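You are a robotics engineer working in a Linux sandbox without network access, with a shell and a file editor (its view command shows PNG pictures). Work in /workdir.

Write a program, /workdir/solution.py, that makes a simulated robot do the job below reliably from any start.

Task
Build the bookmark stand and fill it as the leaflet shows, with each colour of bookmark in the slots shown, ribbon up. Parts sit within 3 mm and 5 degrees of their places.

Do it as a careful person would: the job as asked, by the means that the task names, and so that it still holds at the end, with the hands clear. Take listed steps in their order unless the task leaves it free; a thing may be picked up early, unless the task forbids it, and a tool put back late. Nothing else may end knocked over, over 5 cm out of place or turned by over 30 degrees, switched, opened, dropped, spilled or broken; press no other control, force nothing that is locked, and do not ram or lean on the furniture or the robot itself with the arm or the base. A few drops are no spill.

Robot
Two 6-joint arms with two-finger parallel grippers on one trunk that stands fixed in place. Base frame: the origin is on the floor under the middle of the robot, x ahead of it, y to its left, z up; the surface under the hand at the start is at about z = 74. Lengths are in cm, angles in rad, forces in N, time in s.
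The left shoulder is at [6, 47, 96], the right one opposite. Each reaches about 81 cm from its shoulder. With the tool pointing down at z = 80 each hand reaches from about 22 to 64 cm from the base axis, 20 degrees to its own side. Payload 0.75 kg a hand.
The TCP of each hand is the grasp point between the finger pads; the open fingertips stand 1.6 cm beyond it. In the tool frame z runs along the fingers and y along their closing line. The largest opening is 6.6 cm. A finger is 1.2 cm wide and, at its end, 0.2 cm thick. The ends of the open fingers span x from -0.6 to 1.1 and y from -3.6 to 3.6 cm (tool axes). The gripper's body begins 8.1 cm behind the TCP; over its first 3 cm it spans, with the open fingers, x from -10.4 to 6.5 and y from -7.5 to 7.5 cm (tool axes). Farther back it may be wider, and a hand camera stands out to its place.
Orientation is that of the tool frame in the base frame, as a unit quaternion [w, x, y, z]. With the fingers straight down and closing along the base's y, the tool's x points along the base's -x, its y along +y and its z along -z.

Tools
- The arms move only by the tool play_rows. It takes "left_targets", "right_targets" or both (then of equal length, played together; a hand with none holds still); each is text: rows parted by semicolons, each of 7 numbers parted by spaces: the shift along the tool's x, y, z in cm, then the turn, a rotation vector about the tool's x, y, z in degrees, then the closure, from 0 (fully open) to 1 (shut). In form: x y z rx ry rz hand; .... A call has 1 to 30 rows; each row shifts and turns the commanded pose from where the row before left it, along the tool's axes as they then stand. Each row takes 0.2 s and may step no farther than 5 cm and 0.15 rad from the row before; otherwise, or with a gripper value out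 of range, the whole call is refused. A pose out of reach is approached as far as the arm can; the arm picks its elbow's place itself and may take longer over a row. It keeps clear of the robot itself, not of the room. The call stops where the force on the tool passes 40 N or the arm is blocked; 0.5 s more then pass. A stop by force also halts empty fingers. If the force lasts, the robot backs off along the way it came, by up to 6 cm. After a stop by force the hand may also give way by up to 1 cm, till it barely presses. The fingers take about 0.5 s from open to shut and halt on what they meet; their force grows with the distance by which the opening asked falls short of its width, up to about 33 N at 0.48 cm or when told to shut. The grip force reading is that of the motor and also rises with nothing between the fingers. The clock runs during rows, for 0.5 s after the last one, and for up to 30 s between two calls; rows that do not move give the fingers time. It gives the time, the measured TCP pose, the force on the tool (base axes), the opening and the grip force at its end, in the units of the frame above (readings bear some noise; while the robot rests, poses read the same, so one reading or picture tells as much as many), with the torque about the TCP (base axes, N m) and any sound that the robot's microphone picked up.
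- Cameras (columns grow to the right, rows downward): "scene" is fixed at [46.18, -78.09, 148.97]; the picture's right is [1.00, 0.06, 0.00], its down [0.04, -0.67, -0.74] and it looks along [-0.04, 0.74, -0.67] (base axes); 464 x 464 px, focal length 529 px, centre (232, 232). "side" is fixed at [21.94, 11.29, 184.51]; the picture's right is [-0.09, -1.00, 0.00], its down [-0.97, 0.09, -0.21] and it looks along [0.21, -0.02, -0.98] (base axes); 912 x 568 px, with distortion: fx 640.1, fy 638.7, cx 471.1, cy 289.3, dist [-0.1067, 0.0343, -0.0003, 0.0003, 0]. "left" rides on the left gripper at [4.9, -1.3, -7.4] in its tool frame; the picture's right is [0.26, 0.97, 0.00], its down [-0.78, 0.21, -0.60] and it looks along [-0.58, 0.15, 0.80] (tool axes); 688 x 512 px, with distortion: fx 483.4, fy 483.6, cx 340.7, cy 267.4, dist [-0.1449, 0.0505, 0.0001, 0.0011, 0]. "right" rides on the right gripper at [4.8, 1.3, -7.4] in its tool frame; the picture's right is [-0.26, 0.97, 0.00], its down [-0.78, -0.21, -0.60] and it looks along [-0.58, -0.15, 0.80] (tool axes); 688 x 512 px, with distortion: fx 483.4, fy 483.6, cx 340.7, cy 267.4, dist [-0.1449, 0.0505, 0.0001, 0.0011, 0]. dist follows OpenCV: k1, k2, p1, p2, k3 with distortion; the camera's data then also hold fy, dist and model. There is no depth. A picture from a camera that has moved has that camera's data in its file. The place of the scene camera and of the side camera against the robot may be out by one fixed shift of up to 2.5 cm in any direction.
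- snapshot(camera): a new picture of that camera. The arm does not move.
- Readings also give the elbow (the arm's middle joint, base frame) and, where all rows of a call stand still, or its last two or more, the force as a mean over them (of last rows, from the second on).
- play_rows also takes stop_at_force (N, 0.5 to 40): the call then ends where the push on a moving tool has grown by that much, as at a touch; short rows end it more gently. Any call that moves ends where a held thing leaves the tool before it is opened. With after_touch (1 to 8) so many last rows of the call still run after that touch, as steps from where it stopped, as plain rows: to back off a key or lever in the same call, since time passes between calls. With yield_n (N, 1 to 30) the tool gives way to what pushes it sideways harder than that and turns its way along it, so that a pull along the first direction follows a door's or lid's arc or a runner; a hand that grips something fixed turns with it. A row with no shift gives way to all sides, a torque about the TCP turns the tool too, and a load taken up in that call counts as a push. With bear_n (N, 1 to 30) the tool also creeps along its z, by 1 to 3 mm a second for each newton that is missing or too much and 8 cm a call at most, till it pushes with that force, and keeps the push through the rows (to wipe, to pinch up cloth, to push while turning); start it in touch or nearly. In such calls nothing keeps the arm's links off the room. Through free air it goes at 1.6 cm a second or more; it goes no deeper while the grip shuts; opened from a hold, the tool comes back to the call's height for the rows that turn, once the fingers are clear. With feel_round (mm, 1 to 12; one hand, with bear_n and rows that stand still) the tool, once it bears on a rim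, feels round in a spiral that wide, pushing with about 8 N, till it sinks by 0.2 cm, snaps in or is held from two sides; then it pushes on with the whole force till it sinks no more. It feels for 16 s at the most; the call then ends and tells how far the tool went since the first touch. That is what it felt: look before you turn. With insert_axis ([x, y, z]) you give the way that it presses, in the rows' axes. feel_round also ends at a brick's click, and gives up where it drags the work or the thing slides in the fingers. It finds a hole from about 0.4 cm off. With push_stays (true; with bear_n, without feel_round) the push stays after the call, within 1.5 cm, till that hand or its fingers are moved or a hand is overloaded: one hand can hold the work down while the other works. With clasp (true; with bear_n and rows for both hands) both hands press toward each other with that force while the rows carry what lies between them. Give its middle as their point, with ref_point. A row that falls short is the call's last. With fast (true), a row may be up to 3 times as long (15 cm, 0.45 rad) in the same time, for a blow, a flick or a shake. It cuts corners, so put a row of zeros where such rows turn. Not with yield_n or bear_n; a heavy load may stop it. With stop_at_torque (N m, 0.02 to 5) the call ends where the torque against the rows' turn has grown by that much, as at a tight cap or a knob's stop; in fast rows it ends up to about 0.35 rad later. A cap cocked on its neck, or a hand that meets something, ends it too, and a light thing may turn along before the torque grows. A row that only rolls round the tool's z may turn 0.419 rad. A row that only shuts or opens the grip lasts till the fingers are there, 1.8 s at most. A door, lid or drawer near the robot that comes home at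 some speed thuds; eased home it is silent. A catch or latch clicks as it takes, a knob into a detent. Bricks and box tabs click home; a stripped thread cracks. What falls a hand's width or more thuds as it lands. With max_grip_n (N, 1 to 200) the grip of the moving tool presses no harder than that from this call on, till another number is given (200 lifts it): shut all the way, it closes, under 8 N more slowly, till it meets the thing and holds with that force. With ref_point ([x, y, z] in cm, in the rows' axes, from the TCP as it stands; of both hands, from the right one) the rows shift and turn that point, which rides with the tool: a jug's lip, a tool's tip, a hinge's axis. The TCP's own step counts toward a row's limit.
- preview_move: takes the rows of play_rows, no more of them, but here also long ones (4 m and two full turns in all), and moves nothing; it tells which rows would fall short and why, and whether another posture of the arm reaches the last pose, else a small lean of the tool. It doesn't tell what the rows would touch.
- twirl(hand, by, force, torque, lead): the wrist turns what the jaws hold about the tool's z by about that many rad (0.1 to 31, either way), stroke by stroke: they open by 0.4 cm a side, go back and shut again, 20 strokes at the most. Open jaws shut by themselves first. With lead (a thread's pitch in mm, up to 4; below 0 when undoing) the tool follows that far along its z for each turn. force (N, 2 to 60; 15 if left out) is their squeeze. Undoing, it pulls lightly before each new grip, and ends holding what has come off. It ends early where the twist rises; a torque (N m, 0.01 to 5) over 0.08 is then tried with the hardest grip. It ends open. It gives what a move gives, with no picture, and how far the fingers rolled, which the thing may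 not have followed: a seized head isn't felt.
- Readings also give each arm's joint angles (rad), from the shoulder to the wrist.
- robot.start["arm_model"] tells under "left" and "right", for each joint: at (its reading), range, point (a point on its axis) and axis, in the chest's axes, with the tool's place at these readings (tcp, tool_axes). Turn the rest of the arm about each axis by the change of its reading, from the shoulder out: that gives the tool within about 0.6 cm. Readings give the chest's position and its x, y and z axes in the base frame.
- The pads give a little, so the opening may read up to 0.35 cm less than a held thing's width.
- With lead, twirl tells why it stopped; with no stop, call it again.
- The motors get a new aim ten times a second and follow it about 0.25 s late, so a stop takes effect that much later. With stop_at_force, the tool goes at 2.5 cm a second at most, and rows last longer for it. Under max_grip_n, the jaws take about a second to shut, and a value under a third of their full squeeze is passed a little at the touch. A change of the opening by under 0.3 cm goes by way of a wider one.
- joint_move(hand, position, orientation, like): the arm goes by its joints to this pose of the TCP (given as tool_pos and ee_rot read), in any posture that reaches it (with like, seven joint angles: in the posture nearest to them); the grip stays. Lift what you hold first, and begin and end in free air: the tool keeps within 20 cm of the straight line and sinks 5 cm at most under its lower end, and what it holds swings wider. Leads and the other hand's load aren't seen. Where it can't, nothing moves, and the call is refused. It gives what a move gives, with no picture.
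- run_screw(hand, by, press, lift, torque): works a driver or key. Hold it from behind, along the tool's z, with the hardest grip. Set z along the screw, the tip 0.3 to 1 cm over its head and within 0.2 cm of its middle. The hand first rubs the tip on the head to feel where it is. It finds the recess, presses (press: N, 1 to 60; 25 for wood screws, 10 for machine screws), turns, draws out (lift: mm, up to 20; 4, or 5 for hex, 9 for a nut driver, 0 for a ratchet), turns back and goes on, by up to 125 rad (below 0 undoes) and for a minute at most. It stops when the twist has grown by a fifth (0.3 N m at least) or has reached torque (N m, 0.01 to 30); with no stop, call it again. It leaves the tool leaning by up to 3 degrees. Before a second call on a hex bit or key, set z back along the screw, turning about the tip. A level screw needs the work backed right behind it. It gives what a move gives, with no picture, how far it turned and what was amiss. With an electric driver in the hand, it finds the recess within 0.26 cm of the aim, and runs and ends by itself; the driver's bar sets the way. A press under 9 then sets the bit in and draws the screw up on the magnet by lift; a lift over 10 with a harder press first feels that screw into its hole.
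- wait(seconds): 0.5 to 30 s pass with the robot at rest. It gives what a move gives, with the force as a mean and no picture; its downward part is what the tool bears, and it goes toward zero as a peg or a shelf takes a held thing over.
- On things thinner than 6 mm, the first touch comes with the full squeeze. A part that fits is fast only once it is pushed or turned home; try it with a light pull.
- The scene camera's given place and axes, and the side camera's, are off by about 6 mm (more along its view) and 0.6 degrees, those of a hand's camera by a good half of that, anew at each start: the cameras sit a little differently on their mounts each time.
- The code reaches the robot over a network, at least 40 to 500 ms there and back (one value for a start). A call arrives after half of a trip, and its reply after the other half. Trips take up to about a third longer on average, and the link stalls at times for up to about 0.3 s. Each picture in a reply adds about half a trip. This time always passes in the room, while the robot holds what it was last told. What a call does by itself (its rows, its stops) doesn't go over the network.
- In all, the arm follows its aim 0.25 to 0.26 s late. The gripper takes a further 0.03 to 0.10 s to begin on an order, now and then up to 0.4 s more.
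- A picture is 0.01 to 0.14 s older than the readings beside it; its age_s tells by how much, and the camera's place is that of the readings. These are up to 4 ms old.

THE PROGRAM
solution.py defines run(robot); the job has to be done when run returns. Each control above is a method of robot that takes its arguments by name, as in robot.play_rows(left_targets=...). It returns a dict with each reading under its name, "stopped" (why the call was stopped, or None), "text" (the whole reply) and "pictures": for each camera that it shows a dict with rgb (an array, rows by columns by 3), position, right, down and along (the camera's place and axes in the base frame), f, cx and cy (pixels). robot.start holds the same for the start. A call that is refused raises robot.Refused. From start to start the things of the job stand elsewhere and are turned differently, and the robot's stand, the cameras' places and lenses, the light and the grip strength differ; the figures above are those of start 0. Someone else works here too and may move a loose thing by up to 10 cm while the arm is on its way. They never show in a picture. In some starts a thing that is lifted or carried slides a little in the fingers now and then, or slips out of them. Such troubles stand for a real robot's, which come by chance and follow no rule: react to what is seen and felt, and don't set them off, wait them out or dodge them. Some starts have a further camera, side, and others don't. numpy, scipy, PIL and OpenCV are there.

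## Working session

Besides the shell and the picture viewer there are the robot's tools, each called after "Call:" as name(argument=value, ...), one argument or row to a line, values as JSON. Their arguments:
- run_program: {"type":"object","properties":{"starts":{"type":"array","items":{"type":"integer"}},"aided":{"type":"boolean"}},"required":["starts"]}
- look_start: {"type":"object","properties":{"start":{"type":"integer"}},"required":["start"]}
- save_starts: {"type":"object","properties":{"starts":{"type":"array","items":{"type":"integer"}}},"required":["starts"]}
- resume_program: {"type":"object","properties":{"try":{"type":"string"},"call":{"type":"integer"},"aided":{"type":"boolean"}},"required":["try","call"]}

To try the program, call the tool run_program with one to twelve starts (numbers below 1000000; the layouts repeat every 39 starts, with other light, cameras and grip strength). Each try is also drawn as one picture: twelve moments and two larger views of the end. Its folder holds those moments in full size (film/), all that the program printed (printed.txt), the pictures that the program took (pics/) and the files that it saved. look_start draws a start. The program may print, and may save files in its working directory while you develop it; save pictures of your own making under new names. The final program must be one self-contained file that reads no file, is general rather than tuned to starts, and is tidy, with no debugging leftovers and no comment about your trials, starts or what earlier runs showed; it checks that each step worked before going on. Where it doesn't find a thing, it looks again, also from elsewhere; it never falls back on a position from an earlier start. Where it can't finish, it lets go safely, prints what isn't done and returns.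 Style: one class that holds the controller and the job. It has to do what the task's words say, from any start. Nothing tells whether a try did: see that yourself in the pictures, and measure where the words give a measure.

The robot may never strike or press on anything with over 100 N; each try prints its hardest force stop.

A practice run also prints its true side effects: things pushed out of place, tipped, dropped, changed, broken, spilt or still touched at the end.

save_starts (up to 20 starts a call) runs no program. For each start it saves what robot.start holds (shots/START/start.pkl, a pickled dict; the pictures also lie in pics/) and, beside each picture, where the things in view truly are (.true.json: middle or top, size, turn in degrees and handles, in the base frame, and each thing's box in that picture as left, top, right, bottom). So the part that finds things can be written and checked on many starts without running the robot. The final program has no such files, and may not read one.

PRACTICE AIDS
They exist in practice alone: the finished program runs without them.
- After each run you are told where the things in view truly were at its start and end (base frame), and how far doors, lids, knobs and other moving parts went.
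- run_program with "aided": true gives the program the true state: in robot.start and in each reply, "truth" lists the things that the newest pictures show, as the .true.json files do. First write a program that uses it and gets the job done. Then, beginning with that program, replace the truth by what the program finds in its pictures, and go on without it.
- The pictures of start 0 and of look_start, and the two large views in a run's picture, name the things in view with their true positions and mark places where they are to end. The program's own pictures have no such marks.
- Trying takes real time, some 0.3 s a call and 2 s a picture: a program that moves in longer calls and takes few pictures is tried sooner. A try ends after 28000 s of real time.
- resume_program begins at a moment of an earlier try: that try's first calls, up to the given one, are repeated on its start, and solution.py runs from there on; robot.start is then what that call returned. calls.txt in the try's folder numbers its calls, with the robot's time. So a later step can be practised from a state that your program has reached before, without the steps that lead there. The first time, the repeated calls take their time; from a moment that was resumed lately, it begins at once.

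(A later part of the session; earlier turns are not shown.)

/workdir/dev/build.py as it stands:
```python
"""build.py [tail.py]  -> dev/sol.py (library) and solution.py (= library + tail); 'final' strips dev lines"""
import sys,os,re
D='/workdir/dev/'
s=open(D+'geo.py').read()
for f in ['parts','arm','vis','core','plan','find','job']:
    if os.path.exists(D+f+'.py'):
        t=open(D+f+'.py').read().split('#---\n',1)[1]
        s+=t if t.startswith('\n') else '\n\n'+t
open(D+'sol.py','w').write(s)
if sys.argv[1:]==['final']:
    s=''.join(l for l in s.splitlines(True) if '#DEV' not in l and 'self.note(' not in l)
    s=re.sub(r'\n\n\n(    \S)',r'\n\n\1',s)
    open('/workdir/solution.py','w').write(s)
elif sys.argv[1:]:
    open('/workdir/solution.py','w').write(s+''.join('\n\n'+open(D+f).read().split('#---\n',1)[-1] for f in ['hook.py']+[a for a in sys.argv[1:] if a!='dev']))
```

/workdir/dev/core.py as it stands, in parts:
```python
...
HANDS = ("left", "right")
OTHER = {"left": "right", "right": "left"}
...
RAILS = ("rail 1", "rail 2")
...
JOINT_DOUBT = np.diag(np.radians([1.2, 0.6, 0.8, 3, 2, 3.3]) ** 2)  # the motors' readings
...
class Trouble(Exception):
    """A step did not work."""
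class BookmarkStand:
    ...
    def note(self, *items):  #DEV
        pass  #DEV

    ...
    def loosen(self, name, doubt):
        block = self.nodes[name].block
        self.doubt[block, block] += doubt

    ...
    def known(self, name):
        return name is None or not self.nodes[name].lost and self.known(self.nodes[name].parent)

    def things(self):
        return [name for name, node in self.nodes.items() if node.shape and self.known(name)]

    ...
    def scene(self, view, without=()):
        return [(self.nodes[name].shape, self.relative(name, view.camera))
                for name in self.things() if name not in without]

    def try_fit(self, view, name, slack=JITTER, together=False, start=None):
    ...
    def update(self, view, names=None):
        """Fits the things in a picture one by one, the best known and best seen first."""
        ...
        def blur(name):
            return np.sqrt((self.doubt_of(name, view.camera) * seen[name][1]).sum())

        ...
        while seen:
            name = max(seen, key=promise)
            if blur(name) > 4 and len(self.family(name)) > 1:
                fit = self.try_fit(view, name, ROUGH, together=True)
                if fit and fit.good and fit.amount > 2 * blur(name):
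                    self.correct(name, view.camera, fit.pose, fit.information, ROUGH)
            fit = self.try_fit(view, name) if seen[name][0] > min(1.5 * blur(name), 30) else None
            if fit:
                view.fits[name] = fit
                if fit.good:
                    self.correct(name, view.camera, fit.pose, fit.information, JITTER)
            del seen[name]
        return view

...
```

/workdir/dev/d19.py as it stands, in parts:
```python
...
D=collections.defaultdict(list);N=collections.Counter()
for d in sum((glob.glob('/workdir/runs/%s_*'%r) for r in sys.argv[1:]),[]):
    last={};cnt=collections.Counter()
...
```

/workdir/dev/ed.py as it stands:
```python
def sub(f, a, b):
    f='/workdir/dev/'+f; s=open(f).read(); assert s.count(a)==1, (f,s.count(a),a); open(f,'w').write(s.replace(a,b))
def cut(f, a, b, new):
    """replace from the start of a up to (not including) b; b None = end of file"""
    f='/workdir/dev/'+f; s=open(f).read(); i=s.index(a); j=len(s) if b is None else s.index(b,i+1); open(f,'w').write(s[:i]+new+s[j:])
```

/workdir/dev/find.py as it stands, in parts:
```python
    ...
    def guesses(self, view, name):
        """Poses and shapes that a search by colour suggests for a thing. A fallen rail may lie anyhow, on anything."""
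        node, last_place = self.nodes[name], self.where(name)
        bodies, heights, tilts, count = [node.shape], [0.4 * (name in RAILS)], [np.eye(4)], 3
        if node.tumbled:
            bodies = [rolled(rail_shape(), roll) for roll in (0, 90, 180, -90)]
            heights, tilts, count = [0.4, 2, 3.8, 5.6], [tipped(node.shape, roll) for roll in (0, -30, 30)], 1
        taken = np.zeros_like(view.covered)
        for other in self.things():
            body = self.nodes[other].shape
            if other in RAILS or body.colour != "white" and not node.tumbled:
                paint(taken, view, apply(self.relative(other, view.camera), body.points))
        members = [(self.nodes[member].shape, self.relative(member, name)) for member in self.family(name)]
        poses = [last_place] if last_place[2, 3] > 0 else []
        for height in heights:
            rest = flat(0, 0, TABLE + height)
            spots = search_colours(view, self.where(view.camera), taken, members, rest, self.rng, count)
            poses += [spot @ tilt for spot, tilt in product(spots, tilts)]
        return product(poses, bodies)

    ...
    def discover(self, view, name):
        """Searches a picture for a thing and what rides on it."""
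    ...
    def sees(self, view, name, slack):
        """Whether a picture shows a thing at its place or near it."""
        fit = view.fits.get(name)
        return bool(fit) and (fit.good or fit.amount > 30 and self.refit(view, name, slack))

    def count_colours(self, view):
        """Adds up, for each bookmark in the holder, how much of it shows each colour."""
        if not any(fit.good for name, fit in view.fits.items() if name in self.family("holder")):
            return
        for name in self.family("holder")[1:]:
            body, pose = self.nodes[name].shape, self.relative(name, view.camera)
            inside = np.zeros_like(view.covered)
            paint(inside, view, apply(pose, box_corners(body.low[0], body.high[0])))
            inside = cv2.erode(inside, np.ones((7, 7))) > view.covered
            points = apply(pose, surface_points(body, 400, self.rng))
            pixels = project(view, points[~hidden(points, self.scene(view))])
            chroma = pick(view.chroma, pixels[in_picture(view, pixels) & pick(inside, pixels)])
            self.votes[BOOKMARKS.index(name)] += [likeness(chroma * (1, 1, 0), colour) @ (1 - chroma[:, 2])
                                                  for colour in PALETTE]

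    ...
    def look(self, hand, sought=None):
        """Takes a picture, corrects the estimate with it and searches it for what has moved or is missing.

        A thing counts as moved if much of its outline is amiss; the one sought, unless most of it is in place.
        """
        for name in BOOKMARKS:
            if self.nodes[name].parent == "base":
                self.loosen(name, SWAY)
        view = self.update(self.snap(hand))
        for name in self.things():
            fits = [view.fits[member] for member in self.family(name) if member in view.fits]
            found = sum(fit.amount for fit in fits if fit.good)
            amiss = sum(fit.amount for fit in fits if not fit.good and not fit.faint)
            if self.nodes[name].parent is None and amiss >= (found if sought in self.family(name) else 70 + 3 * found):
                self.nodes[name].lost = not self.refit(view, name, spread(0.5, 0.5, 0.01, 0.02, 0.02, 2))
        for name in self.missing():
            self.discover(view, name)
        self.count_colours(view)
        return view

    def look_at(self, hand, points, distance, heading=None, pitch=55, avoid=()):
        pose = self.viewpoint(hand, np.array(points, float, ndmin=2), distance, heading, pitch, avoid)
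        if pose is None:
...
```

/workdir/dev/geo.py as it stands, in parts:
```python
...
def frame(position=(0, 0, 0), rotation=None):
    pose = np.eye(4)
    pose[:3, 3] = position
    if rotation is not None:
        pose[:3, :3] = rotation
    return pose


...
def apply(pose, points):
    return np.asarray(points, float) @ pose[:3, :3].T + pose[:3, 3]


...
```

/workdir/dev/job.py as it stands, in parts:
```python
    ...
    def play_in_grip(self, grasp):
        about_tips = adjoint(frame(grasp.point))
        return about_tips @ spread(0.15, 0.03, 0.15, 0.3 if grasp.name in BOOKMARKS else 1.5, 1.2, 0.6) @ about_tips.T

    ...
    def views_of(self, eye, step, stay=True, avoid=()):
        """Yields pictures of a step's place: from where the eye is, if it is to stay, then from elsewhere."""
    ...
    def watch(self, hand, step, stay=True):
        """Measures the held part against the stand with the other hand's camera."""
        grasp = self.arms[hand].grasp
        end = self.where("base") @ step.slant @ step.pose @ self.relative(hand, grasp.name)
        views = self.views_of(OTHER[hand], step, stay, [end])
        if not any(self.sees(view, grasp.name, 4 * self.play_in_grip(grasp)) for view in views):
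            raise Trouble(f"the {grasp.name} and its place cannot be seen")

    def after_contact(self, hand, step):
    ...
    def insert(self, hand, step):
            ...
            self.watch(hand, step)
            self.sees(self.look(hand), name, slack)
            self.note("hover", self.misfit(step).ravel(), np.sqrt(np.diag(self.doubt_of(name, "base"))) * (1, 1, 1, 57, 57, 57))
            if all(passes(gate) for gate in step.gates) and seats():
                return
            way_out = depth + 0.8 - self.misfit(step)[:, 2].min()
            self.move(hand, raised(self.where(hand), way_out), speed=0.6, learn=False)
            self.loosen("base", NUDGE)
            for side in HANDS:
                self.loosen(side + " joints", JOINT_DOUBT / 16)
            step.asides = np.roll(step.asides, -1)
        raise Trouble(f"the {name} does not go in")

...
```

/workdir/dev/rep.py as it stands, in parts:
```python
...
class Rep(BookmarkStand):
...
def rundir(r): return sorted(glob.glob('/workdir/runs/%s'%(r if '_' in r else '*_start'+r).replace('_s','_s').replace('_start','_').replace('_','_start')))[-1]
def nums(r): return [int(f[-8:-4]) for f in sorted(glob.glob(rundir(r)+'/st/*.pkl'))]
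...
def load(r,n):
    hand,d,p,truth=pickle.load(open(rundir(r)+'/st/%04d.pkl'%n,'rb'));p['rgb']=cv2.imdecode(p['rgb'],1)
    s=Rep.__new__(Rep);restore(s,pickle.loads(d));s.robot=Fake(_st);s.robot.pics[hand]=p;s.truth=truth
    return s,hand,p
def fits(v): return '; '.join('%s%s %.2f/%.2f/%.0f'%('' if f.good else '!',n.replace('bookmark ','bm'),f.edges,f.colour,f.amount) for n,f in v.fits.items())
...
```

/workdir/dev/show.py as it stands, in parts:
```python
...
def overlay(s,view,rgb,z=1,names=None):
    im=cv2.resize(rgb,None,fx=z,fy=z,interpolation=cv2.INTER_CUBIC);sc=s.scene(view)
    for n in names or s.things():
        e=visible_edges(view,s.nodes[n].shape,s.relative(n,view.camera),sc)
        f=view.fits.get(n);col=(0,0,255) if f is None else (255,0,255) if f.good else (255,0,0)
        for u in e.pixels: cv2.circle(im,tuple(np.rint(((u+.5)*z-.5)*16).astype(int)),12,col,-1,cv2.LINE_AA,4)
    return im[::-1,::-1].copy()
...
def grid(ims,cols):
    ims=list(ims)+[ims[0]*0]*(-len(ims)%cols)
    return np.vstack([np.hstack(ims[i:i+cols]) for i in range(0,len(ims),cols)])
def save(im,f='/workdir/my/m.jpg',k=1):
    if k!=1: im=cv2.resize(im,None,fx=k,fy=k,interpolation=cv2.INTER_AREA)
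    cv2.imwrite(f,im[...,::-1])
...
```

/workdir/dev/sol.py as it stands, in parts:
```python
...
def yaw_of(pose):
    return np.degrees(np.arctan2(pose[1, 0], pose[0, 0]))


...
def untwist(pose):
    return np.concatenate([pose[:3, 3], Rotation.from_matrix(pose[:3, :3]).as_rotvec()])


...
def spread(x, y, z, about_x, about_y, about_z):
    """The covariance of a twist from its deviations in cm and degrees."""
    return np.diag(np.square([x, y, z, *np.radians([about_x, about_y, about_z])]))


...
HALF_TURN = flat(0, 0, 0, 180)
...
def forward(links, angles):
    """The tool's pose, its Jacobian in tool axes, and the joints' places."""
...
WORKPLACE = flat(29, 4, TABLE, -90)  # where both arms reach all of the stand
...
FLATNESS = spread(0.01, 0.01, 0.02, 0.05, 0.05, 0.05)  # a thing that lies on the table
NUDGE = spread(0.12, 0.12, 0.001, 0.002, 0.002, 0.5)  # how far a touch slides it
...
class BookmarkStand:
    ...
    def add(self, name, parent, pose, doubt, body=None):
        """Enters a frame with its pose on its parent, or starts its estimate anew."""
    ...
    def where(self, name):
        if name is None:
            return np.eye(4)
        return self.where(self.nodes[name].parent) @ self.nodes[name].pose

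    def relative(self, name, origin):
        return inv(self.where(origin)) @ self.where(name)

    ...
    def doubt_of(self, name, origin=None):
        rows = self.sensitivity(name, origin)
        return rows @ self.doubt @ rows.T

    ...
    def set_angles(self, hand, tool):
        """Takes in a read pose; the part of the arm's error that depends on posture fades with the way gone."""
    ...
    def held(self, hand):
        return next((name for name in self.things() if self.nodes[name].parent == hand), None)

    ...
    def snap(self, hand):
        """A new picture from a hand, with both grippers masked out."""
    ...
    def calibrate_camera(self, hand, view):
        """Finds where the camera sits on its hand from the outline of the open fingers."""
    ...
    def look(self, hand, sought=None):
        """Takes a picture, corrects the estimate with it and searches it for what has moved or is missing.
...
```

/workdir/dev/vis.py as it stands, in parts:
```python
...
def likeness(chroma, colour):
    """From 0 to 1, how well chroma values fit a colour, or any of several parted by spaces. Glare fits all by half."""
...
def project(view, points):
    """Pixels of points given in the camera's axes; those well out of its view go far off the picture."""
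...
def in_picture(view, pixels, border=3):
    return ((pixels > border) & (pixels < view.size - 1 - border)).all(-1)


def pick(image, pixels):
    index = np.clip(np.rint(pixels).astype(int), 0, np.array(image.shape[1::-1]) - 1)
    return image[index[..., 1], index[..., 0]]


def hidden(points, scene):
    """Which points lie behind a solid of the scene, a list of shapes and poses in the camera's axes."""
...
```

```bash
cd /workdir/dev; cat > d20.py <<'E'
# replay of a final run's pictures (036_91)
from rep import *
import json
from PIL import Image
def pic(r,n):
    f=glob.glob(rundir(r)+'/pics/%03d_*t.png'%n)[0];p=json.load(open(f[:-3]+'json'));p['rgb']=np.array(Image.open(f).convert('RGB'));return f[:-4].split('_')[-1],p
if __name__=='__main__':
  Rep.loud=False;ims=[]
  for seed in range(int(sys.argv[1])):
    s,_,_=load('037_91',1);s.rng=np.random.default_rng(seed)
    for n in (1,2,5,9,11,14,17,19,34,37,53,56,59):
        h,p=pic('036_91',n);s.robot.pics[h]=p
        if n<3: ok=s.calibrate_camera(h,s.snap(h));print('cal',ok,end=' ');continue
        if n==34: s.add('base',None,WORKPLACE,16*NUDGE+FLATNESS)
        if n==53:
            s2,_,_=load('037_91',[m for m in nums('037_91') if m>38][0]);s.set_angles('left',forward(s2.links['left'],s2.arms['left'].angles)[0]);s.reading=s2.reading
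            nm=s2.held('left');s.add(nm,'left',s2.nodes[nm].pose,s2.doubt[s2.nodes[nm].block,s2.nodes[nm].block])
            v=s.snap(h);pr=s.relative('base',v.camera);D=s.doubt_of('base',v.camera)
            if seed==0: ims.append(overlay(s,v,p['rgb']))
        v=s.look(h)
        if seed==0 or n==53: print(n,h,fits(v),'yaw %.0f'%yaw_of(s.where('base')),np.degrees(s.arms[h].offsets))
        if seed==0 and n in(9,11,53): ims.append(overlay(s,v,p['rgb']))
        if n==53: e=untwist(inv(pr)@s.relative('base',v.camera));print('   maha %.1f'%np.sqrt(e@inv(D)@e),e*(1,1,1,57,57,57),np.sqrt(np.diag(D))*(1,1,1,57,57,57))
  save(grid(ims,2))
E
OMP_NUM_THREADS=1 python3 d20.py 6 | cut -c1-330
```

```text
cal True cal True 5 left rack 0.72/0.85/130; side 2 0.72/0.89/199; sign 0.81/0.89/76; side 1 0.63/0.74/55; back board 0.92/0.93/52; base 0.70/0.99/94; rail 1 0.96/0.97/175 yaw -101 [-0.76  0.15 -0.14  2.41  1.63  0.24]
9 right base 0.56/0.97/47; holder 0.44/0.92/104; bm6 0.84/0.90/79; bm8 0.66/0.93/77; bm4 0.76/0.91/82; bm7 0.58/0.88/64; bm3 0.84/0.89/67; bm2 0.62/0.83/60; bm5 0.70/0.91/27 yaw -100 [ 1.7   0.28  0.09 -3.17 -0.34 -3.01]
11 right holder 0.57/0.94/144; bm3 0.57/0.71/97; bm4 0.61/0.95/88; bm7 0.49/0.74/83; bm5 0.73/0.79/84; bm8 0.57/0.81/76; bm2 0.58/0.79/77; bm6 0.57/0.78/62; !base 0.37/0.63/84; bm1 0.84/0.89/65 yaw -100 [ 2.07  0.06  0.28 -2.71 -0.11 -1.87]
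14 left holder 0.59/0.82/131; rack 0.51/0.44/119; !rail 1 0.19/0.70/51; !sign 0.29/0.71/48; bm5 0.59/0.86/64; bm1 0.59/0.72/65; bm6 0.67/0.80/60; !back board 0.46/0.78/41; side 2 0.53/0.92/54; bm2 0.54/0.76/55; !bm7 0.30/0.82/42; bm8 0.61/0.73/28; !bm3 0.47/0.67/59; !bm4 0.47/0.90/56; base 0.85/0.91/146 yaw -102 [-0.16  0.35 -0.
17 left rack 0.61/0.89/78; rail 1 0.88/0.95/92; base 0.79/0.82/51; sign 0.87/0.98/48 yaw -103 [ 1.11  0.1  -0.17  2.16  1.35  3.85]
19 left base 0.84/0.81/56; rail 1 0.95/0.98/49; rack 0.68/0.96/24 yaw -102 [ 1.07  0.08 -0.2   2.18  1.35  3.78]
34 left holder 0.42/0.85/79; base 0.80/0.83/187; bm1 0.59/0.85/34; bm2 0.79/0.77/25; bm3 0.71/0.77/18; bm4 0.88/0.97/12; !bm7 0.47/0.89/11 yaw -88 [ 0.79  0.03 -0.21  2.4   1.37  4.07]
37 left rack 0.71/0.89/133; side 2 0.78/0.90/271; side 1 0.80/0.79/211; back board 0.94/0.75/74; !holder 0.31/0.75/56; sign 0.94/0.90/56; rail 1 1.00/0.90/15 yaw -88 [ 0.89  0.12 -0.28  2.3   1.09  4.17]
53 right !side 1 0.07/0.47/271; rack 0.68/0.82/32; !rail 1 0.36/0.05/62; !holder 0.18/0.66/63; base 0.56/0.63/84; !side 2 0.17/0.88/38; !back board 0.13/0.12/39; !sign 0.07/0.20/38; bm1 0.55/0.89/21 yaw -88 [ 3.09  0.02  0.32 -3.12  1.07 -0.23]
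   maha 2.1 [ 0.1   0.93  0.08  1.28 -0.11 -0.69] [0.39 0.55 0.28 0.71 0.48 0.77]
56 right holder 0.39/0.91/69; !side 1 0.12/0.77/148; !base 0.20/0.52/97; bm1 0.56/0.89/53; !rail 1 0.27/0.25/38; bm5 0.78/0.94/58; !rack 0.00/0.17/8; !side 2 0.30/0.03/32; bm2 0.68/0.77/14; bm6 0.76/0.81/7 yaw -88 [ 3.08 -0.27  0.57 -3.11  1.41  0.04]
59 right !side 1 0.07/0.42/250; rack 0.50/0.73/38; !holder 0.31/0.63/57; !rail 1 0.23/0.08/45; !sign 0.11/0.19/41; !back board 0.15/0.13/40; !side 2 0.17/0.93/39; bm1 0.57/0.71/28; base 0.93/0.92/89 yaw 93 [ 3.06  0.36  0.23 -3.09  1.01 -0.31]
cal True cal True 53 right rack 0.66/0.83/78; side 2 0.55/0.85/106; !side 1 0.15/0.48/195; holder 0.40/0.92/84; rail 1 0.59/0.68/60; base 0.89/0.93/74; sign 0.67/0.88/42; back board 0.59/0.88/37; bm8 0.68/0.97/34; bm7 0.94/0.91/16 yaw -90 [ 0.91  0.24  0.03 -2.72  1.18  0.15]
   maha 1.4 [ 0.1   0.05 -0.04  0.44  0.07 -0.07] [0.32 0.52 0.29 0.69 0.47 0.58]
cal True cal True 53 right rack 0.67/0.83/78; side 2 0.55/0.85/106; !side 1 0.13/0.49/196; holder 0.41/0.92/84; rail 1 0.57/0.67/57; base 0.89/0.93/74; sign 0.68/0.88/42; back board 0.58/0.88/37; bm8 0.67/0.96/35; rail 2 0.71/0.74/23; bm7 0.94/0.91/16 yaw -90 [ 0.93  0.27 -0.02 -2.74  1.18  0.18]
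   maha 1.6 [ 0.11 -0.05 -0.06  0.32  0.09 -0.09] [0.32 0.52 0.28 0.69 0.47 0.58]
cal True cal True 53 right rack 0.67/0.83/78; side 2 0.56/0.85/106; !side 1 0.15/0.49/196; holder 0.58/0.89/84; rail 1 0.56/0.67/60; base 0.89/0.93/74; sign 0.67/0.89/42; back board 0.57/0.88/37; !bm8 0.22/0.96/36; rail 2 0.67/0.75/24; bm7 0.90/0.92/16 yaw -90 [ 0.93  0.16  0.   -2.7   1.2   0.15]
   maha 1.7 [ 0.12  0.05 -0.03  0.31  0.2  -0.11] [0.32 0.52 0.28 0.68 0.46 0.58]
cal True cal True 53 right rack 0.66/0.83/78; side 2 0.56/0.85/106; !side 1 0.14/0.48/195; holder 0.49/0.92/84; rail 1 0.60/0.69/60; base 0.89/0.93/74; sign 0.66/0.88/42; back board 0.59/0.88/37; bm1 0.67/0.98/35; rail 2 0.77/0.74/23; bm2 0.94/0.89/16 yaw -90 [ 0.93  0.29  0.04 -2.74  1.11  0.15]
   maha 1.8 [ 0.13  0.04 -0.08  0.57  0.06 -0.11] [0.32 0.52 0.29 0.69 0.47 0.58]
cal True cal True 53 right rack 0.69/0.83/78; side 2 0.56/0.85/106; !side 1 0.14/0.48/197; holder 0.52/0.90/84; rail 1 0.62/0.68/60; base 0.90/0.92/74; sign 0.66/0.88/42; back board 0.58/0.88/37; bm8 0.68/0.96/35; bm7 0.90/0.92/16 yaw -90 [ 0.96  0.37 -0.15 -2.71  1.12  0.16]
   maha 2.5 [ 0.37  0.19 -0.27  0.63 -0.1  -0.52] [0.4  0.56 0.35 0.77 0.57 0.64]
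```

View /workdir/my/m.jpg

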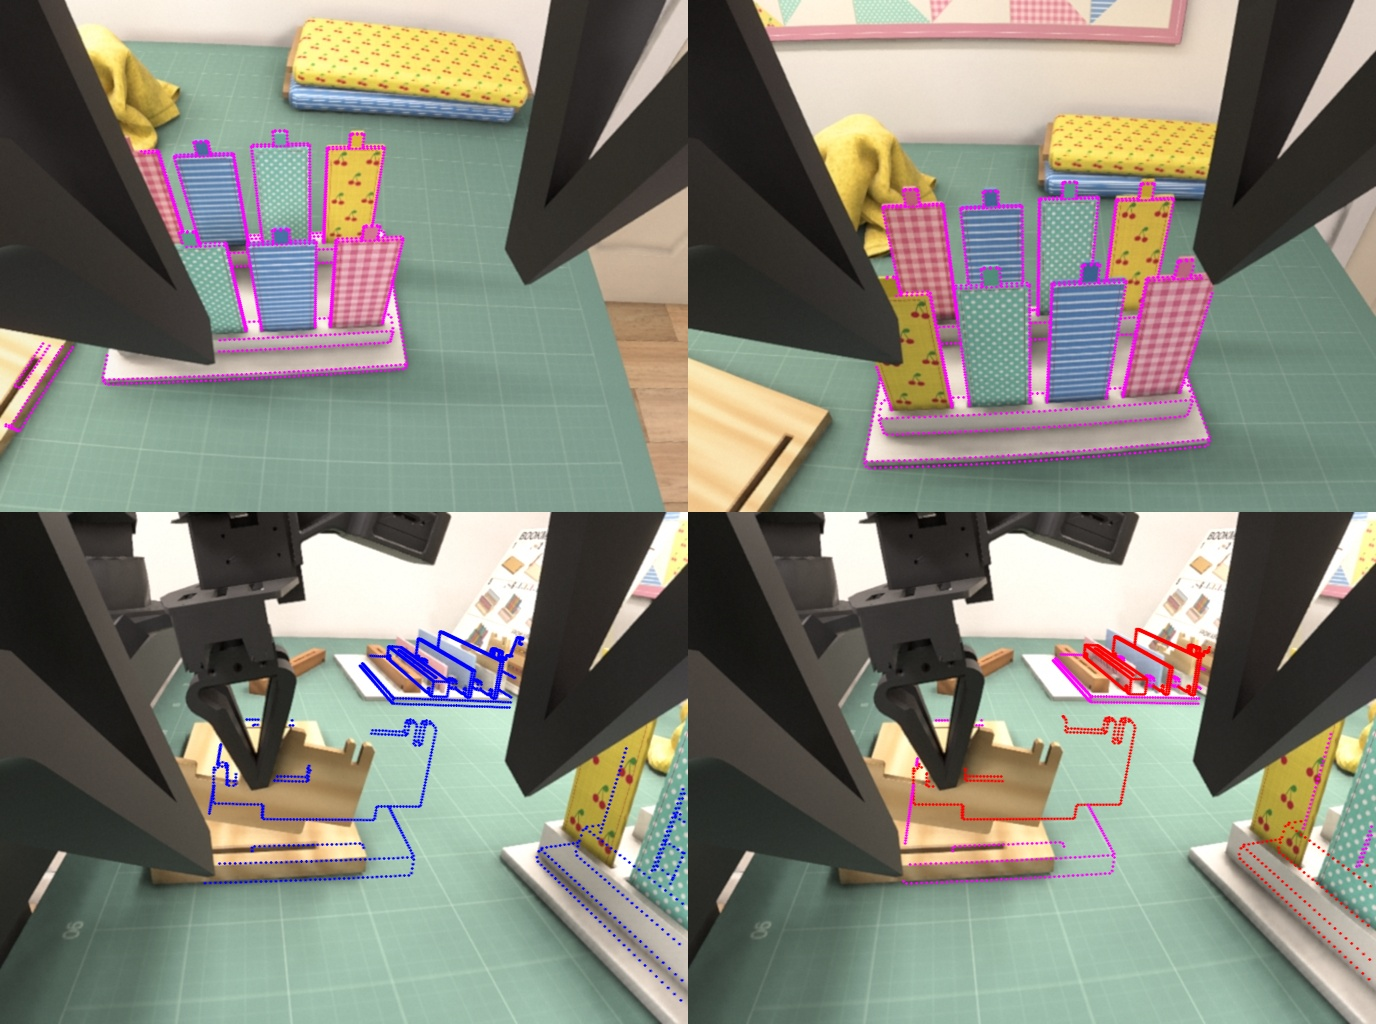

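```bash
cd /workdir/dev; mkdir -p bak036; cp geo.py parts.py arm.py vis.py core.py plan.py find.py job.py bak036/; cat ed.py; python3 - <<'E'
from ed import *
sub('find.py','''    def count_colours(self, view):''','''    def find_ends(self, view, name):
        """A rail's edges also fit a slot or two farther on, so its estimate is slid to where its colour ends."""
        body, pose = self.nodes[name].shape, self.relative(name, view.camera)
        points = apply(pose, self.rng.uniform((-23, -0.9, 0.3), (23, 0.9, 1.9), (1400, 3)))
        others, pixels = self.scene(view, [name]), project(view, points)
        plain = in_picture(view, pixels) & (pick(view.covered, pixels) == 0) & ~hidden(points, others)
        plain &= ~hidden(9 * points, [other for other in others if other[0].colour == body.colour])
        votes, shifts = 2 * likeness(pick(view.chroma, pixels[plain]), body.colour) - 1, np.linspace(-10, 10, 41)
        scores = np.array([votes @ hidden(9 * points[plain], [(body, pose @ frame((shift, 0, 0)))]) for shift in shifts])
        gains = scores - scores[shifts == 0] - 4 * np.abs(shifts)
        return gains.max(), shifts[gains.argmax()], scores[20]

    def count_colours(self, view):''')
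E
python3 build.py; cat > d21.py <<'E'
from rep import *
import random,time
random.seed(0);Rep.loud=False;out=[]
rs=[os.path.basename(d).replace('_start','_') for k in ('027','029','030','037') for d in sorted(glob.glob('/workdir/runs/%s_*'%k))][int(sys.argv[1])::2]
for r in rs:
    for n in nums(r):
        if n>330 or random.random()>.35: continue
        s,h,p=load(r,n)
        c=[m for m in RAILS if s.known(m) and s.nodes[m].parent!='base']
        if not c: continue
        v=s.update(s.snap(h))
        for m in c:
            f=v.fits.get(m)
            if not f: continue
            a=s.find_ends(v,m);P=s.nodes[m].pose;d=random.choice([-5.1,5.1,-2.5,2.5]);s.nodes[m].pose=P@frame((d,0,0));b=s.find_ends(v,m);s.nodes[m].pose=P
            out.append((r,n,h,m,s.nodes[m].parent,f.good,f.edges,f.colour,f.amount,f.weakest,a,d,b))
pickle.dump(out,open('/tmp/d21_%s.pkl'%sys.argv[1],'wb'))
E
export OMP_NUM_THREADS=1; time (python3 d21.py 0 & python3 d21.py 1; wait)
```

```text
def sub(f, a, b):
    f='/workdir/dev/'+f; s=open(f).read(); assert s.count(a)==1, (f,s.count(a),a); open(f,'w').write(s.replace(a,b))
def cut(f, a, b, new):
    """replace from the start of a up to (not including) b; b None = end of file"""
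    f='/workdir/dev/'+f; s=open(f).read(); i=s.index(a); j=len(s) if b is None else s.index(b,i+1); open(f,'w').write(s[:i]+new+s[j:])
real	1m13.740s
user	2m16.021s
sys	0m1.505s
```

```bash
cd /workdir/dev; cat > /tmp/a.py <<'E'
import pickle,numpy as np
np.set_printoptions(precision=1,suppress=True,legacy='1.25')
o=sum([pickle.load(open('/tmp/d21_%d.pkl'%i,'rb')) for i in (0,1)],[])
print(len(o),np.percentile([x[10][0] for x in o],[50,90,97,99,100]))
for x in sorted(o,key=lambda x:-x[10][0])[:16]: print(x[:6],'%.2f %.2f %.0f %.2f'%x[6:10],np.array(x[10]))
for lab,f in (('held, other eye',lambda x:x[4]=='left' and x[2]=='right'),('held own',lambda x:x[4]=='left' and x[2]=='left'),('lying left big',lambda x:x[4] is None and x[2]=='left' and x[8]>100),('lying right',lambda x:x[4] is None and x[2]=='right')):
  for d in (5.1,2.5):
    q=[x for x in o if f(x) and abs(x[11])==d and x[5]]
    print(lab,d,len(q),np.percentile([x[12][0] for x in q],[5,25,50,75]),'err',np.percentile([abs(x[12][1]+x[11]) for x in q if x[12][0]>25] or [0],[50,90,100]))
E
python3 /tmp/a.py
```

```text
722 [  0.    9.1  26.9 119.8 291. ]
('030_88', 14, 'left', 'rail 1', None, False) 0.04 0.00 132 0.06 [ 291.  -10. -545.]
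('029_37', 141, 'left', 'rail 2', None, False) 0.04 0.00 172 0.04 [ 288.  -10. -520.]
('030_87', 69, 'left', 'rail 2', None, False) 0.16 0.20 96 0.16 [ 261.7   10.  -350.4]
('029_38', 92, 'left', 'rail 2', None, False) 0.15 0.12 69 0.17 [ 249.   10. -309.]
('030_79', 121, 'right', 'rail 1', None, False) 0.07 0.15 22 0.14 [ 136.2    9.5 -185.2]
('030_79', 131, 'right', 'rail 1', None, False) 0.07 0.14 18 0.16 [ 133.     6.5 -159.7]
('030_81', 175, 'right', 'rail 2', None, False) 0.02 0.02 31 0.10 [ 125.9    6.5 -156.9]
('030_79', 127, 'right', 'rail 1', None, False) 0.05 0.16 19 0.14 [ 123.7    7.5 -156.9]
('029_37', 196, 'left', 'rail 2', 'left', True) 0.81 0.68 117 0.62 [105.4  -7.5  69.4]
('030_79', 135, 'right', 'rail 1', None, False) 0.07 0.15 33 0.12 [ 104.4   10.  -174.1]
('030_81', 162, 'right', 'rail 2', None, False) 0.07 0.01 16 0.20 [  78.9    4.  -105.7]
('029_19', 66, 'left', 'rail 1', None, False) 0.08 0.17 45 0.12 [ 78.4  -5.  -98.4]
('027_27', 181, 'left', 'rail 2', 'left', True) 0.68 0.58 117 0.31 [72.8 -9.5 58. ]
('030_78', 64, 'left', 'rail 1', None, False) 0.14 0.27 50 0.18 [ 67.9   8.5 -73.5]
('027_29', 61, 'right', 'rail 1', None, True) 0.66 0.68 36 0.50 [ 55.4  -5.  -61.8]
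('029_38', 66, 'left', 'rail 2', None, False) 0.00 0.00 32 0.06 [ 45.   -6.5 -71. ]
held, other eye 5.1 60 [ 60.7 148.  213.4 242. ] err [0.1 0.4 4.4]
held, other eye 2.5 49 [ 28.4  66.1  89.5 108.3] err [0. 0. 0.]
held own 5.1 22 [ 0.   0.   0.  40.4] err [1.  1.6 1.6]
held own 2.5 21 [ 0.   0.   7.1 31.7] err [0.5 7.5 7.5]
lying left big 5.1 40 [ 30.1 107.  120.8 137.6] err [0.1 0.1 1.6]
lying left big 2.5 50 [ 0.1 50.  61.3 69. ] err [0. 0. 4.]
lying right 5.1 169 [  0.    7.4  53.4 120.8] err [0.4 1.1 3.6]
lying right 2.5 160 [ 0.   0.3 26.3 60.6] err [0.5 0.5 2. ]
```

```bash
cd /workdir/dev; python3 - <<'E'
from ed import *
cut('find.py','    def find_ends(','    def count_colours(','''    def find_ends(self, view, name):
        """A rail's edges also fit a slot or two farther on, so its estimate is slid to where its colour ends."""
        body, pose, old = self.nodes[name].shape, self.relative(name, view.camera), view.fits[name]
        points = apply(pose, np.array(list(product(np.linspace(-23, 23, 350), (-0.9, 0.9), (0.3, 1.9)))))
        others, pixels = self.scene(view, [name]), project(view, points)
        plain = in_picture(view, pixels) & (pick(view.covered, pixels) == 0) & ~hidden(points, others)
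        plain &= ~hidden(9 * points, [other for other in others if other[0].colour == body.colour])
        votes, shifts = 2 * likeness(pick(view.chroma, pixels[plain]), body.colour) - 1, np.linspace(-10, 10, 41)
        poses = [pose @ frame((shift, 0, 0)) for shift in shifts]
        scores = [votes @ hidden(9 * points[plain], [(body, slid)]) for slid in poses] - 4 * np.abs(shifts)
        if scores.max() > max(scores[len(scores) // 2], 0) + 22:
            best, slack = np.argmax(scores), spread(0.5, 0.1, 0.1, 0.5, 0.5, 0.5)
            fit = self.try_fit(view, name, slack, start=poses[best])
            self.note("ends", name, shifts[best], scores[20], scores[best], old.edges, old.colour, fit and (fit.good, fit.edges, fit.colour))
            if fit and fit.good and fit.edges * fit.colour > old.edges * old.colour:
                self.nodes[name].pose = self.nodes[name].pose @ frame((shifts[best], 0, 0))
                self.loosen(name, slack)
                self.update(view, [name])

''')
sub('find.py','''        view = self.update(self.snap(hand))
        for name in self.things():
''','''        view = self.update(self.snap(hand))
        for name in self.things():
''')
sub('find.py','''            self.discover(view, name)
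        self.count_colours(view)
''','''            self.discover(view, name)
        for name in RAILS:
            if name in view.fits and self.known(name) and self.nodes[name].parent in (None, OTHER[hand]):
                self.find_ends(view, name)
        self.count_colours(view)
''')
sub('find.py','''            poses += [spot @ tilt for spot, tilt in product(spots, tilts)]
''','''            if last_place[2, 3] > 0:  # a thing that looks alike from both sides keeps the way it was taken to face
                spots = [spot @ HALF_TURN if spot[:3, 0] @ last_place[:3, 0] < 0 else spot for spot in spots]
            poses += [spot @ tilt for spot, tilt in product(spots, tilts)]
''')
sub('core.py','''                view.fits[name] = fit
                if fit.good:
''','''                view.fits[name] = fit
                if blur(name) > 4 and fit.amount * (fit.edges - 0.45) < min(blur(name), 15):
                    fit.good = False  # a wide search finds so many edges by chance
                if fit.good:
''')
sub('job.py','''        views = self.views_of(OTHER[hand], step, stay, [end])
        if not any(self.sees(view, grasp.name, 4 * self.play_in_grip(grasp)) for view in views):
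            raise Trouble(f"the {grasp.name} and its place cannot be seen")
''','''        for view in self.views_of(OTHER[hand], step, stay, [end]):
            if self.sees(view, grasp.name, 4 * self.play_in_grip(grasp)):
                return
            self.doubt_arms(JOINT_DOUBT / 6)
        raise Trouble(f"the {grasp.name} and its place cannot be seen")

    def doubt_arms(self, doubt):
        for hand in HANDS:
            self.loosen(hand + " joints", doubt)
''')
sub('job.py','''            for side in HANDS:
                self.loosen(side + " joints", JOINT_DOUBT / 16)
''','''            self.doubt_arms(JOINT_DOUBT / 16)
''')
E
python3 build.py; OMP_NUM_THREADS=1 python3 d20.py 8 | cut -c1-300 | grep -v maha
```

```text
cal True cal True 5 left rack 0.72/0.85/130; side 2 0.72/0.89/199; sign 0.81/0.89/76; side 1 0.63/0.74/55; back board 0.92/0.93/52; base 0.70/0.99/94; rail 1 0.96/0.97/175 yaw -101 [-0.76  0.15 -0.14  2.41  1.63  0.24]
9 right !base 0.56/0.97/47; holder 0.46/0.92/104; bm6 0.88/0.90/79; bm8 0.70/0.94/77; bm4 0.73/0.87/82; bm7 0.55/0.88/64; bm3 0.84/0.89/67; bm2 0.63/0.81/60; bm5 0.74/0.92/27 yaw -101 [ 0.95  0.17  0.2  -3.13  0.09  0.13]
11 right holder 0.59/0.93/145; bm3 0.75/0.74/97; !bm7 0.46/0.74/84; bm5 0.74/0.80/85; bm4 0.80/0.93/84; bm8 0.60/0.81/77; bm2 0.73/0.80/78; bm6 0.78/0.80/62; bm1 0.82/0.89/65; base 0.84/0.88/71 yaw -104 [ 0.81 -0.11  0.31 -2.69  0.72 -0.48]
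14 left holder 0.65/0.82/129; rack 0.62/0.88/110; base 0.85/0.91/146; bm5 0.51/0.90/64; bm1 0.55/0.80/65; bm6 0.63/0.83/60; side 2 0.73/0.92/65; !bm3 0.47/0.69/59; bm4 0.64/0.87/56; bm2 0.54/0.79/52; sign 0.78/0.89/49; rail 1 0.87/0.93/44; back board 0.87/0.95/42; !bm7 0.30/0.82/42; bm8 0.62/0.67/29
17 left rack 0.61/0.90/78; rail 1 0.89/0.95/93; base 1.00/0.86/53; sign 0.88/0.98/49; side 2 0.89/0.96/23 yaw -105 [-0.39  0.12  0.01  2.44  1.03  4.7 ]
19 left base 1.00/0.81/61; rail 1 0.95/0.98/49; rack 0.52/0.99/24 yaw -105 [-0.39  0.14  0.    2.44  1.    4.73]
34 left holder 0.42/0.87/78; base 0.79/0.83/187; bm1 0.68/0.67/33; bm2 0.71/0.77/25; bm3 0.74/0.70/18; bm4 0.63/0.74/11; bm7 0.80/0.84/11 yaw -90 [-0.28  0.07 -0.    2.54  1.1   4.85]
37 left rack 0.73/0.89/131; side 2 0.76/0.91/270; side 1 0.82/0.79/212; back board 0.92/0.76/75; holder 0.48/0.86/54; sign 0.91/0.90/55; rail 1 1.00/0.90/15 yaw -90 [-0.35 -0.01  0.06  2.43  0.98  4.77]
53 right rack 0.66/0.83/78; side 2 0.57/0.85/106; !side 1 0.15/0.48/195; holder 0.48/0.90/84; rail 1 0.56/0.67/60; base 0.89/0.93/74; sign 0.62/0.88/42; back board 0.55/0.88/37; bm1 0.61/0.96/36; bm2 0.94/0.91/16 yaw -90 [ 0.95  0.19 -0.02 -2.72  1.15  0.15]
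56 right holder 0.53/0.93/71; !side 1 0.24/0.84/203; bm1 0.82/0.91/89; base 0.70/0.87/76; bm5 0.88/0.89/63; rack 0.72/0.57/12; !sign 0.39/0.84/17; rail 1 0.64/0.66/10; !back board 0.42/0.76/10; bm2 0.77/0.76/14 yaw -90 [ 0.95 -0.09  0.15 -2.59  1.28  0.29]
59 right rack 0.67/0.83/76; !side 1 0.16/0.53/209; side 2 0.53/0.85/109; holder 0.56/0.86/70; base 0.93/0.92/87; rail 1 0.63/0.69/62; sign 0.68/0.89/43; back board 0.68/0.89/40; bm1 0.59/0.96/34 yaw -90 [ 0.98 -0.08  0.09 -2.58  1.31  0.31]
cal True cal True 53 right rack 0.66/0.83/78; side 2 0.55/0.85/106; !side 1 0.14/0.49/196; holder 0.57/0.90/84; rail 1 0.53/0.66/60; base 0.89/0.93/74; sign 0.64/0.88/42; back board 0.57/0.88/37; bm8 0.57/0.69/36; bm7 0.90/0.89/16 yaw -90 [ 0.93 -0.05  0.17 -2.65  1.19  0.18]
cal True cal True 53 right rack 0.67/0.83/78; side 2 0.56/0.85/106; !side 1 0.14/0.48/196; holder 0.56/0.90/84; rail 1 0.57/0.66/55; base 0.89/0.92/74; sign 0.65/0.88/42; back board 0.56/0.88/37; bm8 0.64/0.94/35; rail 2 0.69/0.75/24; bm7 0.91/0.91/16 yaw -90 [ 0.99  0.15 -0.   -2.7   1.18  0.21]
cal True cal True 53 right rack 0.67/0.83/78; side 2 0.56/0.85/106; !side 1 0.14/0.48/196; holder 0.52/0.90/84; rail 1 0.57/0.67/60; base 0.89/0.93/74; sign 0.67/0.89/42; back board 0.57/0.88/37; bm8 0.66/0.95/35; rail 2 0.69/0.75/24; bm7 0.94/0.90/16 yaw -90 [ 0.95  0.15  0.02 -2.68  1.18  0.22]
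cal True cal True 53 right rack 0.65/0.83/78; side 2 0.57/0.85/106; !side 1 0.14/0.48/196; holder 0.52/0.89/84; rail 1 0.59/0.67/60; base 0.89/0.92/74; sign 0.63/0.88/42; back board 0.55/0.88/37; bm8 0.62/0.95/35; rail 2 0.76/0.75/24; bm7 0.94/0.91/16 yaw -90 [ 0.96  0.11  0.   -2.71  1.18  0.18]
cal True cal True 53 right rack 0.66/0.83/78; side 2 0.56/0.85/106; !side 1 0.14/0.48/195; holder 0.49/0.89/84; rail 1 0.60/0.68/60; base 0.89/0.93/74; sign 0.65/0.88/42; back board 0.55/0.88/37; bm1 0.62/0.94/35; bm2 0.94/0.91/16 yaw -90 [ 0.99  0.18 -0.02 -2.71  1.15  0.2 ]
cal True cal True 53 right rack 0.67/0.83/78; side 2 0.57/0.85/106; !side 1 0.14/0.48/196; holder 0.58/0.89/84; rail 1 0.56/0.67/60; base 0.89/0.92/74; sign 0.66/0.89/42; back board 0.56/0.88/37; bm8 0.56/0.70/36; bm7 0.90/0.89/16 yaw -90 [ 0.9  -0.02  0.14 -2.67  1.17  0.11]
cal True cal True 53 right rack 0.67/0.83/78; side 2 0.56/0.85/106; !side 1 0.14/0.48/196; holder 0.48/0.91/84; rail 1 0.57/0.67/60; base 0.90/0.92/74; sign 0.64/0.88/42; back board 0.56/0.88/37; bm8 0.63/0.95/35; rail 2 0.77/0.74/24; bm7 0.94/0.89/16 yaw -90 [ 1.01  0.13  0.02 -2.69  1.17  0.24]
```

```bash
cd /workdir/dev; cat > d21.py <<'E'
from rep import *
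import random,time,collections
random.seed(1);out=[];C=collections.Counter()
class R2(Rep):
    def note(s,*a):
        if a[0]=='ends': s.ends.append(a)
rs=[os.path.basename(d).replace('_start','_') for k in ('027','029','030','037') for d in sorted(glob.glob('/workdir/runs/%s_*'%k))][int(sys.argv[1])::2]
for r in rs:
    for n in nums(r):
        if n<3 or random.random()>(.3 if n<330 else .1): continue
        s,h,p=load(r,n);s.__class__=R2;s.ends=[]
        v=s.look(h)
        for m,f in v.fits.items():
            was=f.edges>(.36 if f.faint else .48) and (f.colour>.3 or f.edges>.6 and f.colour>.08) and f.surprise<6
            k=m.split()[0]+('(held)' if s.nodes[m].parent in HANDS else '');C[k,'all']+=was;C[k,'rej']+=was and not f.good
        if s.ends: print(r,n,h,s.ends)
        for m in RAILS:
            f=v.fits.get(m)
            if not f or not f.good or f.amount<90 or s.nodes[m].parent not in (None,OTHER[h]): continue
            t,h,p=load(r,n);t.__class__=R2;t.ends=[]
            if not t.known(m): continue
            d=random.choice([-5.1,5.1,-2.5,2.5,1.2,-1.2]);t.nodes[m].pose=t.nodes[m].pose@frame((d,0,0));w=t.look(h,m if t.nodes[m].parent is None else None)
            if t.nodes[m].parent: t.sees(w,m,4*t.play_in_grip(t.arms['left'].grasp))
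            e=abs((inv(s.relative(m,v.camera))@t.relative(m,v.camera))[0,3]);C[s.nodes[m].parent or 'table',abs(d),'lost' if not t.known(m) else 'ok' if e<.4 else 'BAD']+=1
for k in sorted(C,key=str): print(k,C[k],end='; ')
E
export OMP_NUM_THREADS=1; time (python3 d21.py 0 > /tmp/o0 & python3 d21.py 1 > /tmp/o1; wait); cat /tmp/o0; echo; cat /tmp/o1
```

```text
027_23 34 right [('ends', 'rail 2', -2.0, 77.45783996582031, 112.83094787597656, 0.635784682767027, 0.4604745705062758, (False, 0.47857146689153224, 0.5772205502346127))]
030_82 150 right [('ends', 'rail 2', 2.5, 30.810771942138672, 53.5722770690918, 0.5446578079079051, 0.3842257649432995, (False, 0.2082721860455841, 0.5542059086298617))]
030_82 406 left [('ends', 'rail 1', 1.0, 65.73944091796875, 97.24832153320312, 0.21595487798173496, 0.8217094208551974, (True, 0.7595599285738451, 0.9242324301960706))]
('back', 'all') 467; ('back', 'rej') 0; ('back(held)', 'all') 34; ('back(held)', 'rej') 0; ('base', 'all') 559; ('base', 'rej') 1; ('bookmark', 'all') 1397; ('bookmark', 'rej') 76; ('bookmark(held)', 'all') 150; ('bookmark(held)', 'rej') 0; ('holder', 'all') 379; ('holder', 'rej') 0; ('left', 1.2, 'BAD') 7; ('left', 1.2, 'ok') 14; ('left', 2.5, 'BAD') 1; ('left', 2.5, 'ok') 15; ('left', 5.1, 'ok') 16; ('rack', 'all') 392; ('rack', 'rej') 0; ('rail', 'all') 962; ('rail', 'rej') 0; ('rail(held)', 'all') 70; ('rail(held)', 'rej') 0; ('side', 'all') 793; ('side', 'rej') 0; ('side(held)', 'all') 95; ('side(held)', 'rej') 0; ('sign', 'all') 435; ('sign', 'rej') 0; ('sign(held)', 'all') 34; ('sign(held)', 'rej') 0; ('table', 1.2, 'BAD') 11; ('table', 1.2, 'ok') 15; ('table', 2.5, 'BAD') 1; ('table', 2.5, 'ok') 17; ('table', 5.1, 'BAD') 5; ('table', 5.1, 'lost') 4; ('table', 5.1, 'ok') 17; 
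('back', 'all') 348; ('back', 'rej') 0; ('back(held)', 'all') 32; ('back(held)', 'rej') 0; ('base', 'all') 395; ('base', 'rej') 0; ('bookmark', 'all') 1056; ('bookmark', 'rej') 40; ('bookmark(held)', 'all') 92; ('bookmark(held)', 'rej') 0; ('holder', 'all') 265; ('holder', 'rej') 0; ('left', 1.2, 'BAD') 1; ('left', 1.2, 'ok') 4; ('left', 2.5, 'ok') 13; ('left', 5.1, 'ok') 12; ('rack', 'all') 310; ('rack', 'rej') 0; ('rail', 'all') 710; ('rail', 'rej') 0; ('rail(held)', 'all') 50; ('rail(held)', 'rej') 0; ('side', 'all') 547; ('side', 'rej') 0; ('side(held)', 'all') 58; ('side(held)', 'rej') 0; ('sign', 'all') 339; ('sign', 'rej') 0; ('sign(held)', 'all') 33; ('sign(held)', 'rej') 0; ('table', 1.2, 'BAD') 10; ('table', 1.2, 'ok') 13; ('table', 2.5, 'BAD') 1; ('table', 2.5, 'ok') 22; ('table', 5.1, 'BAD') 6; ('table', 5.1, 'ok') 17; 
real	3m35.146s
user	6m14.569s
sys	0m1.558s
```

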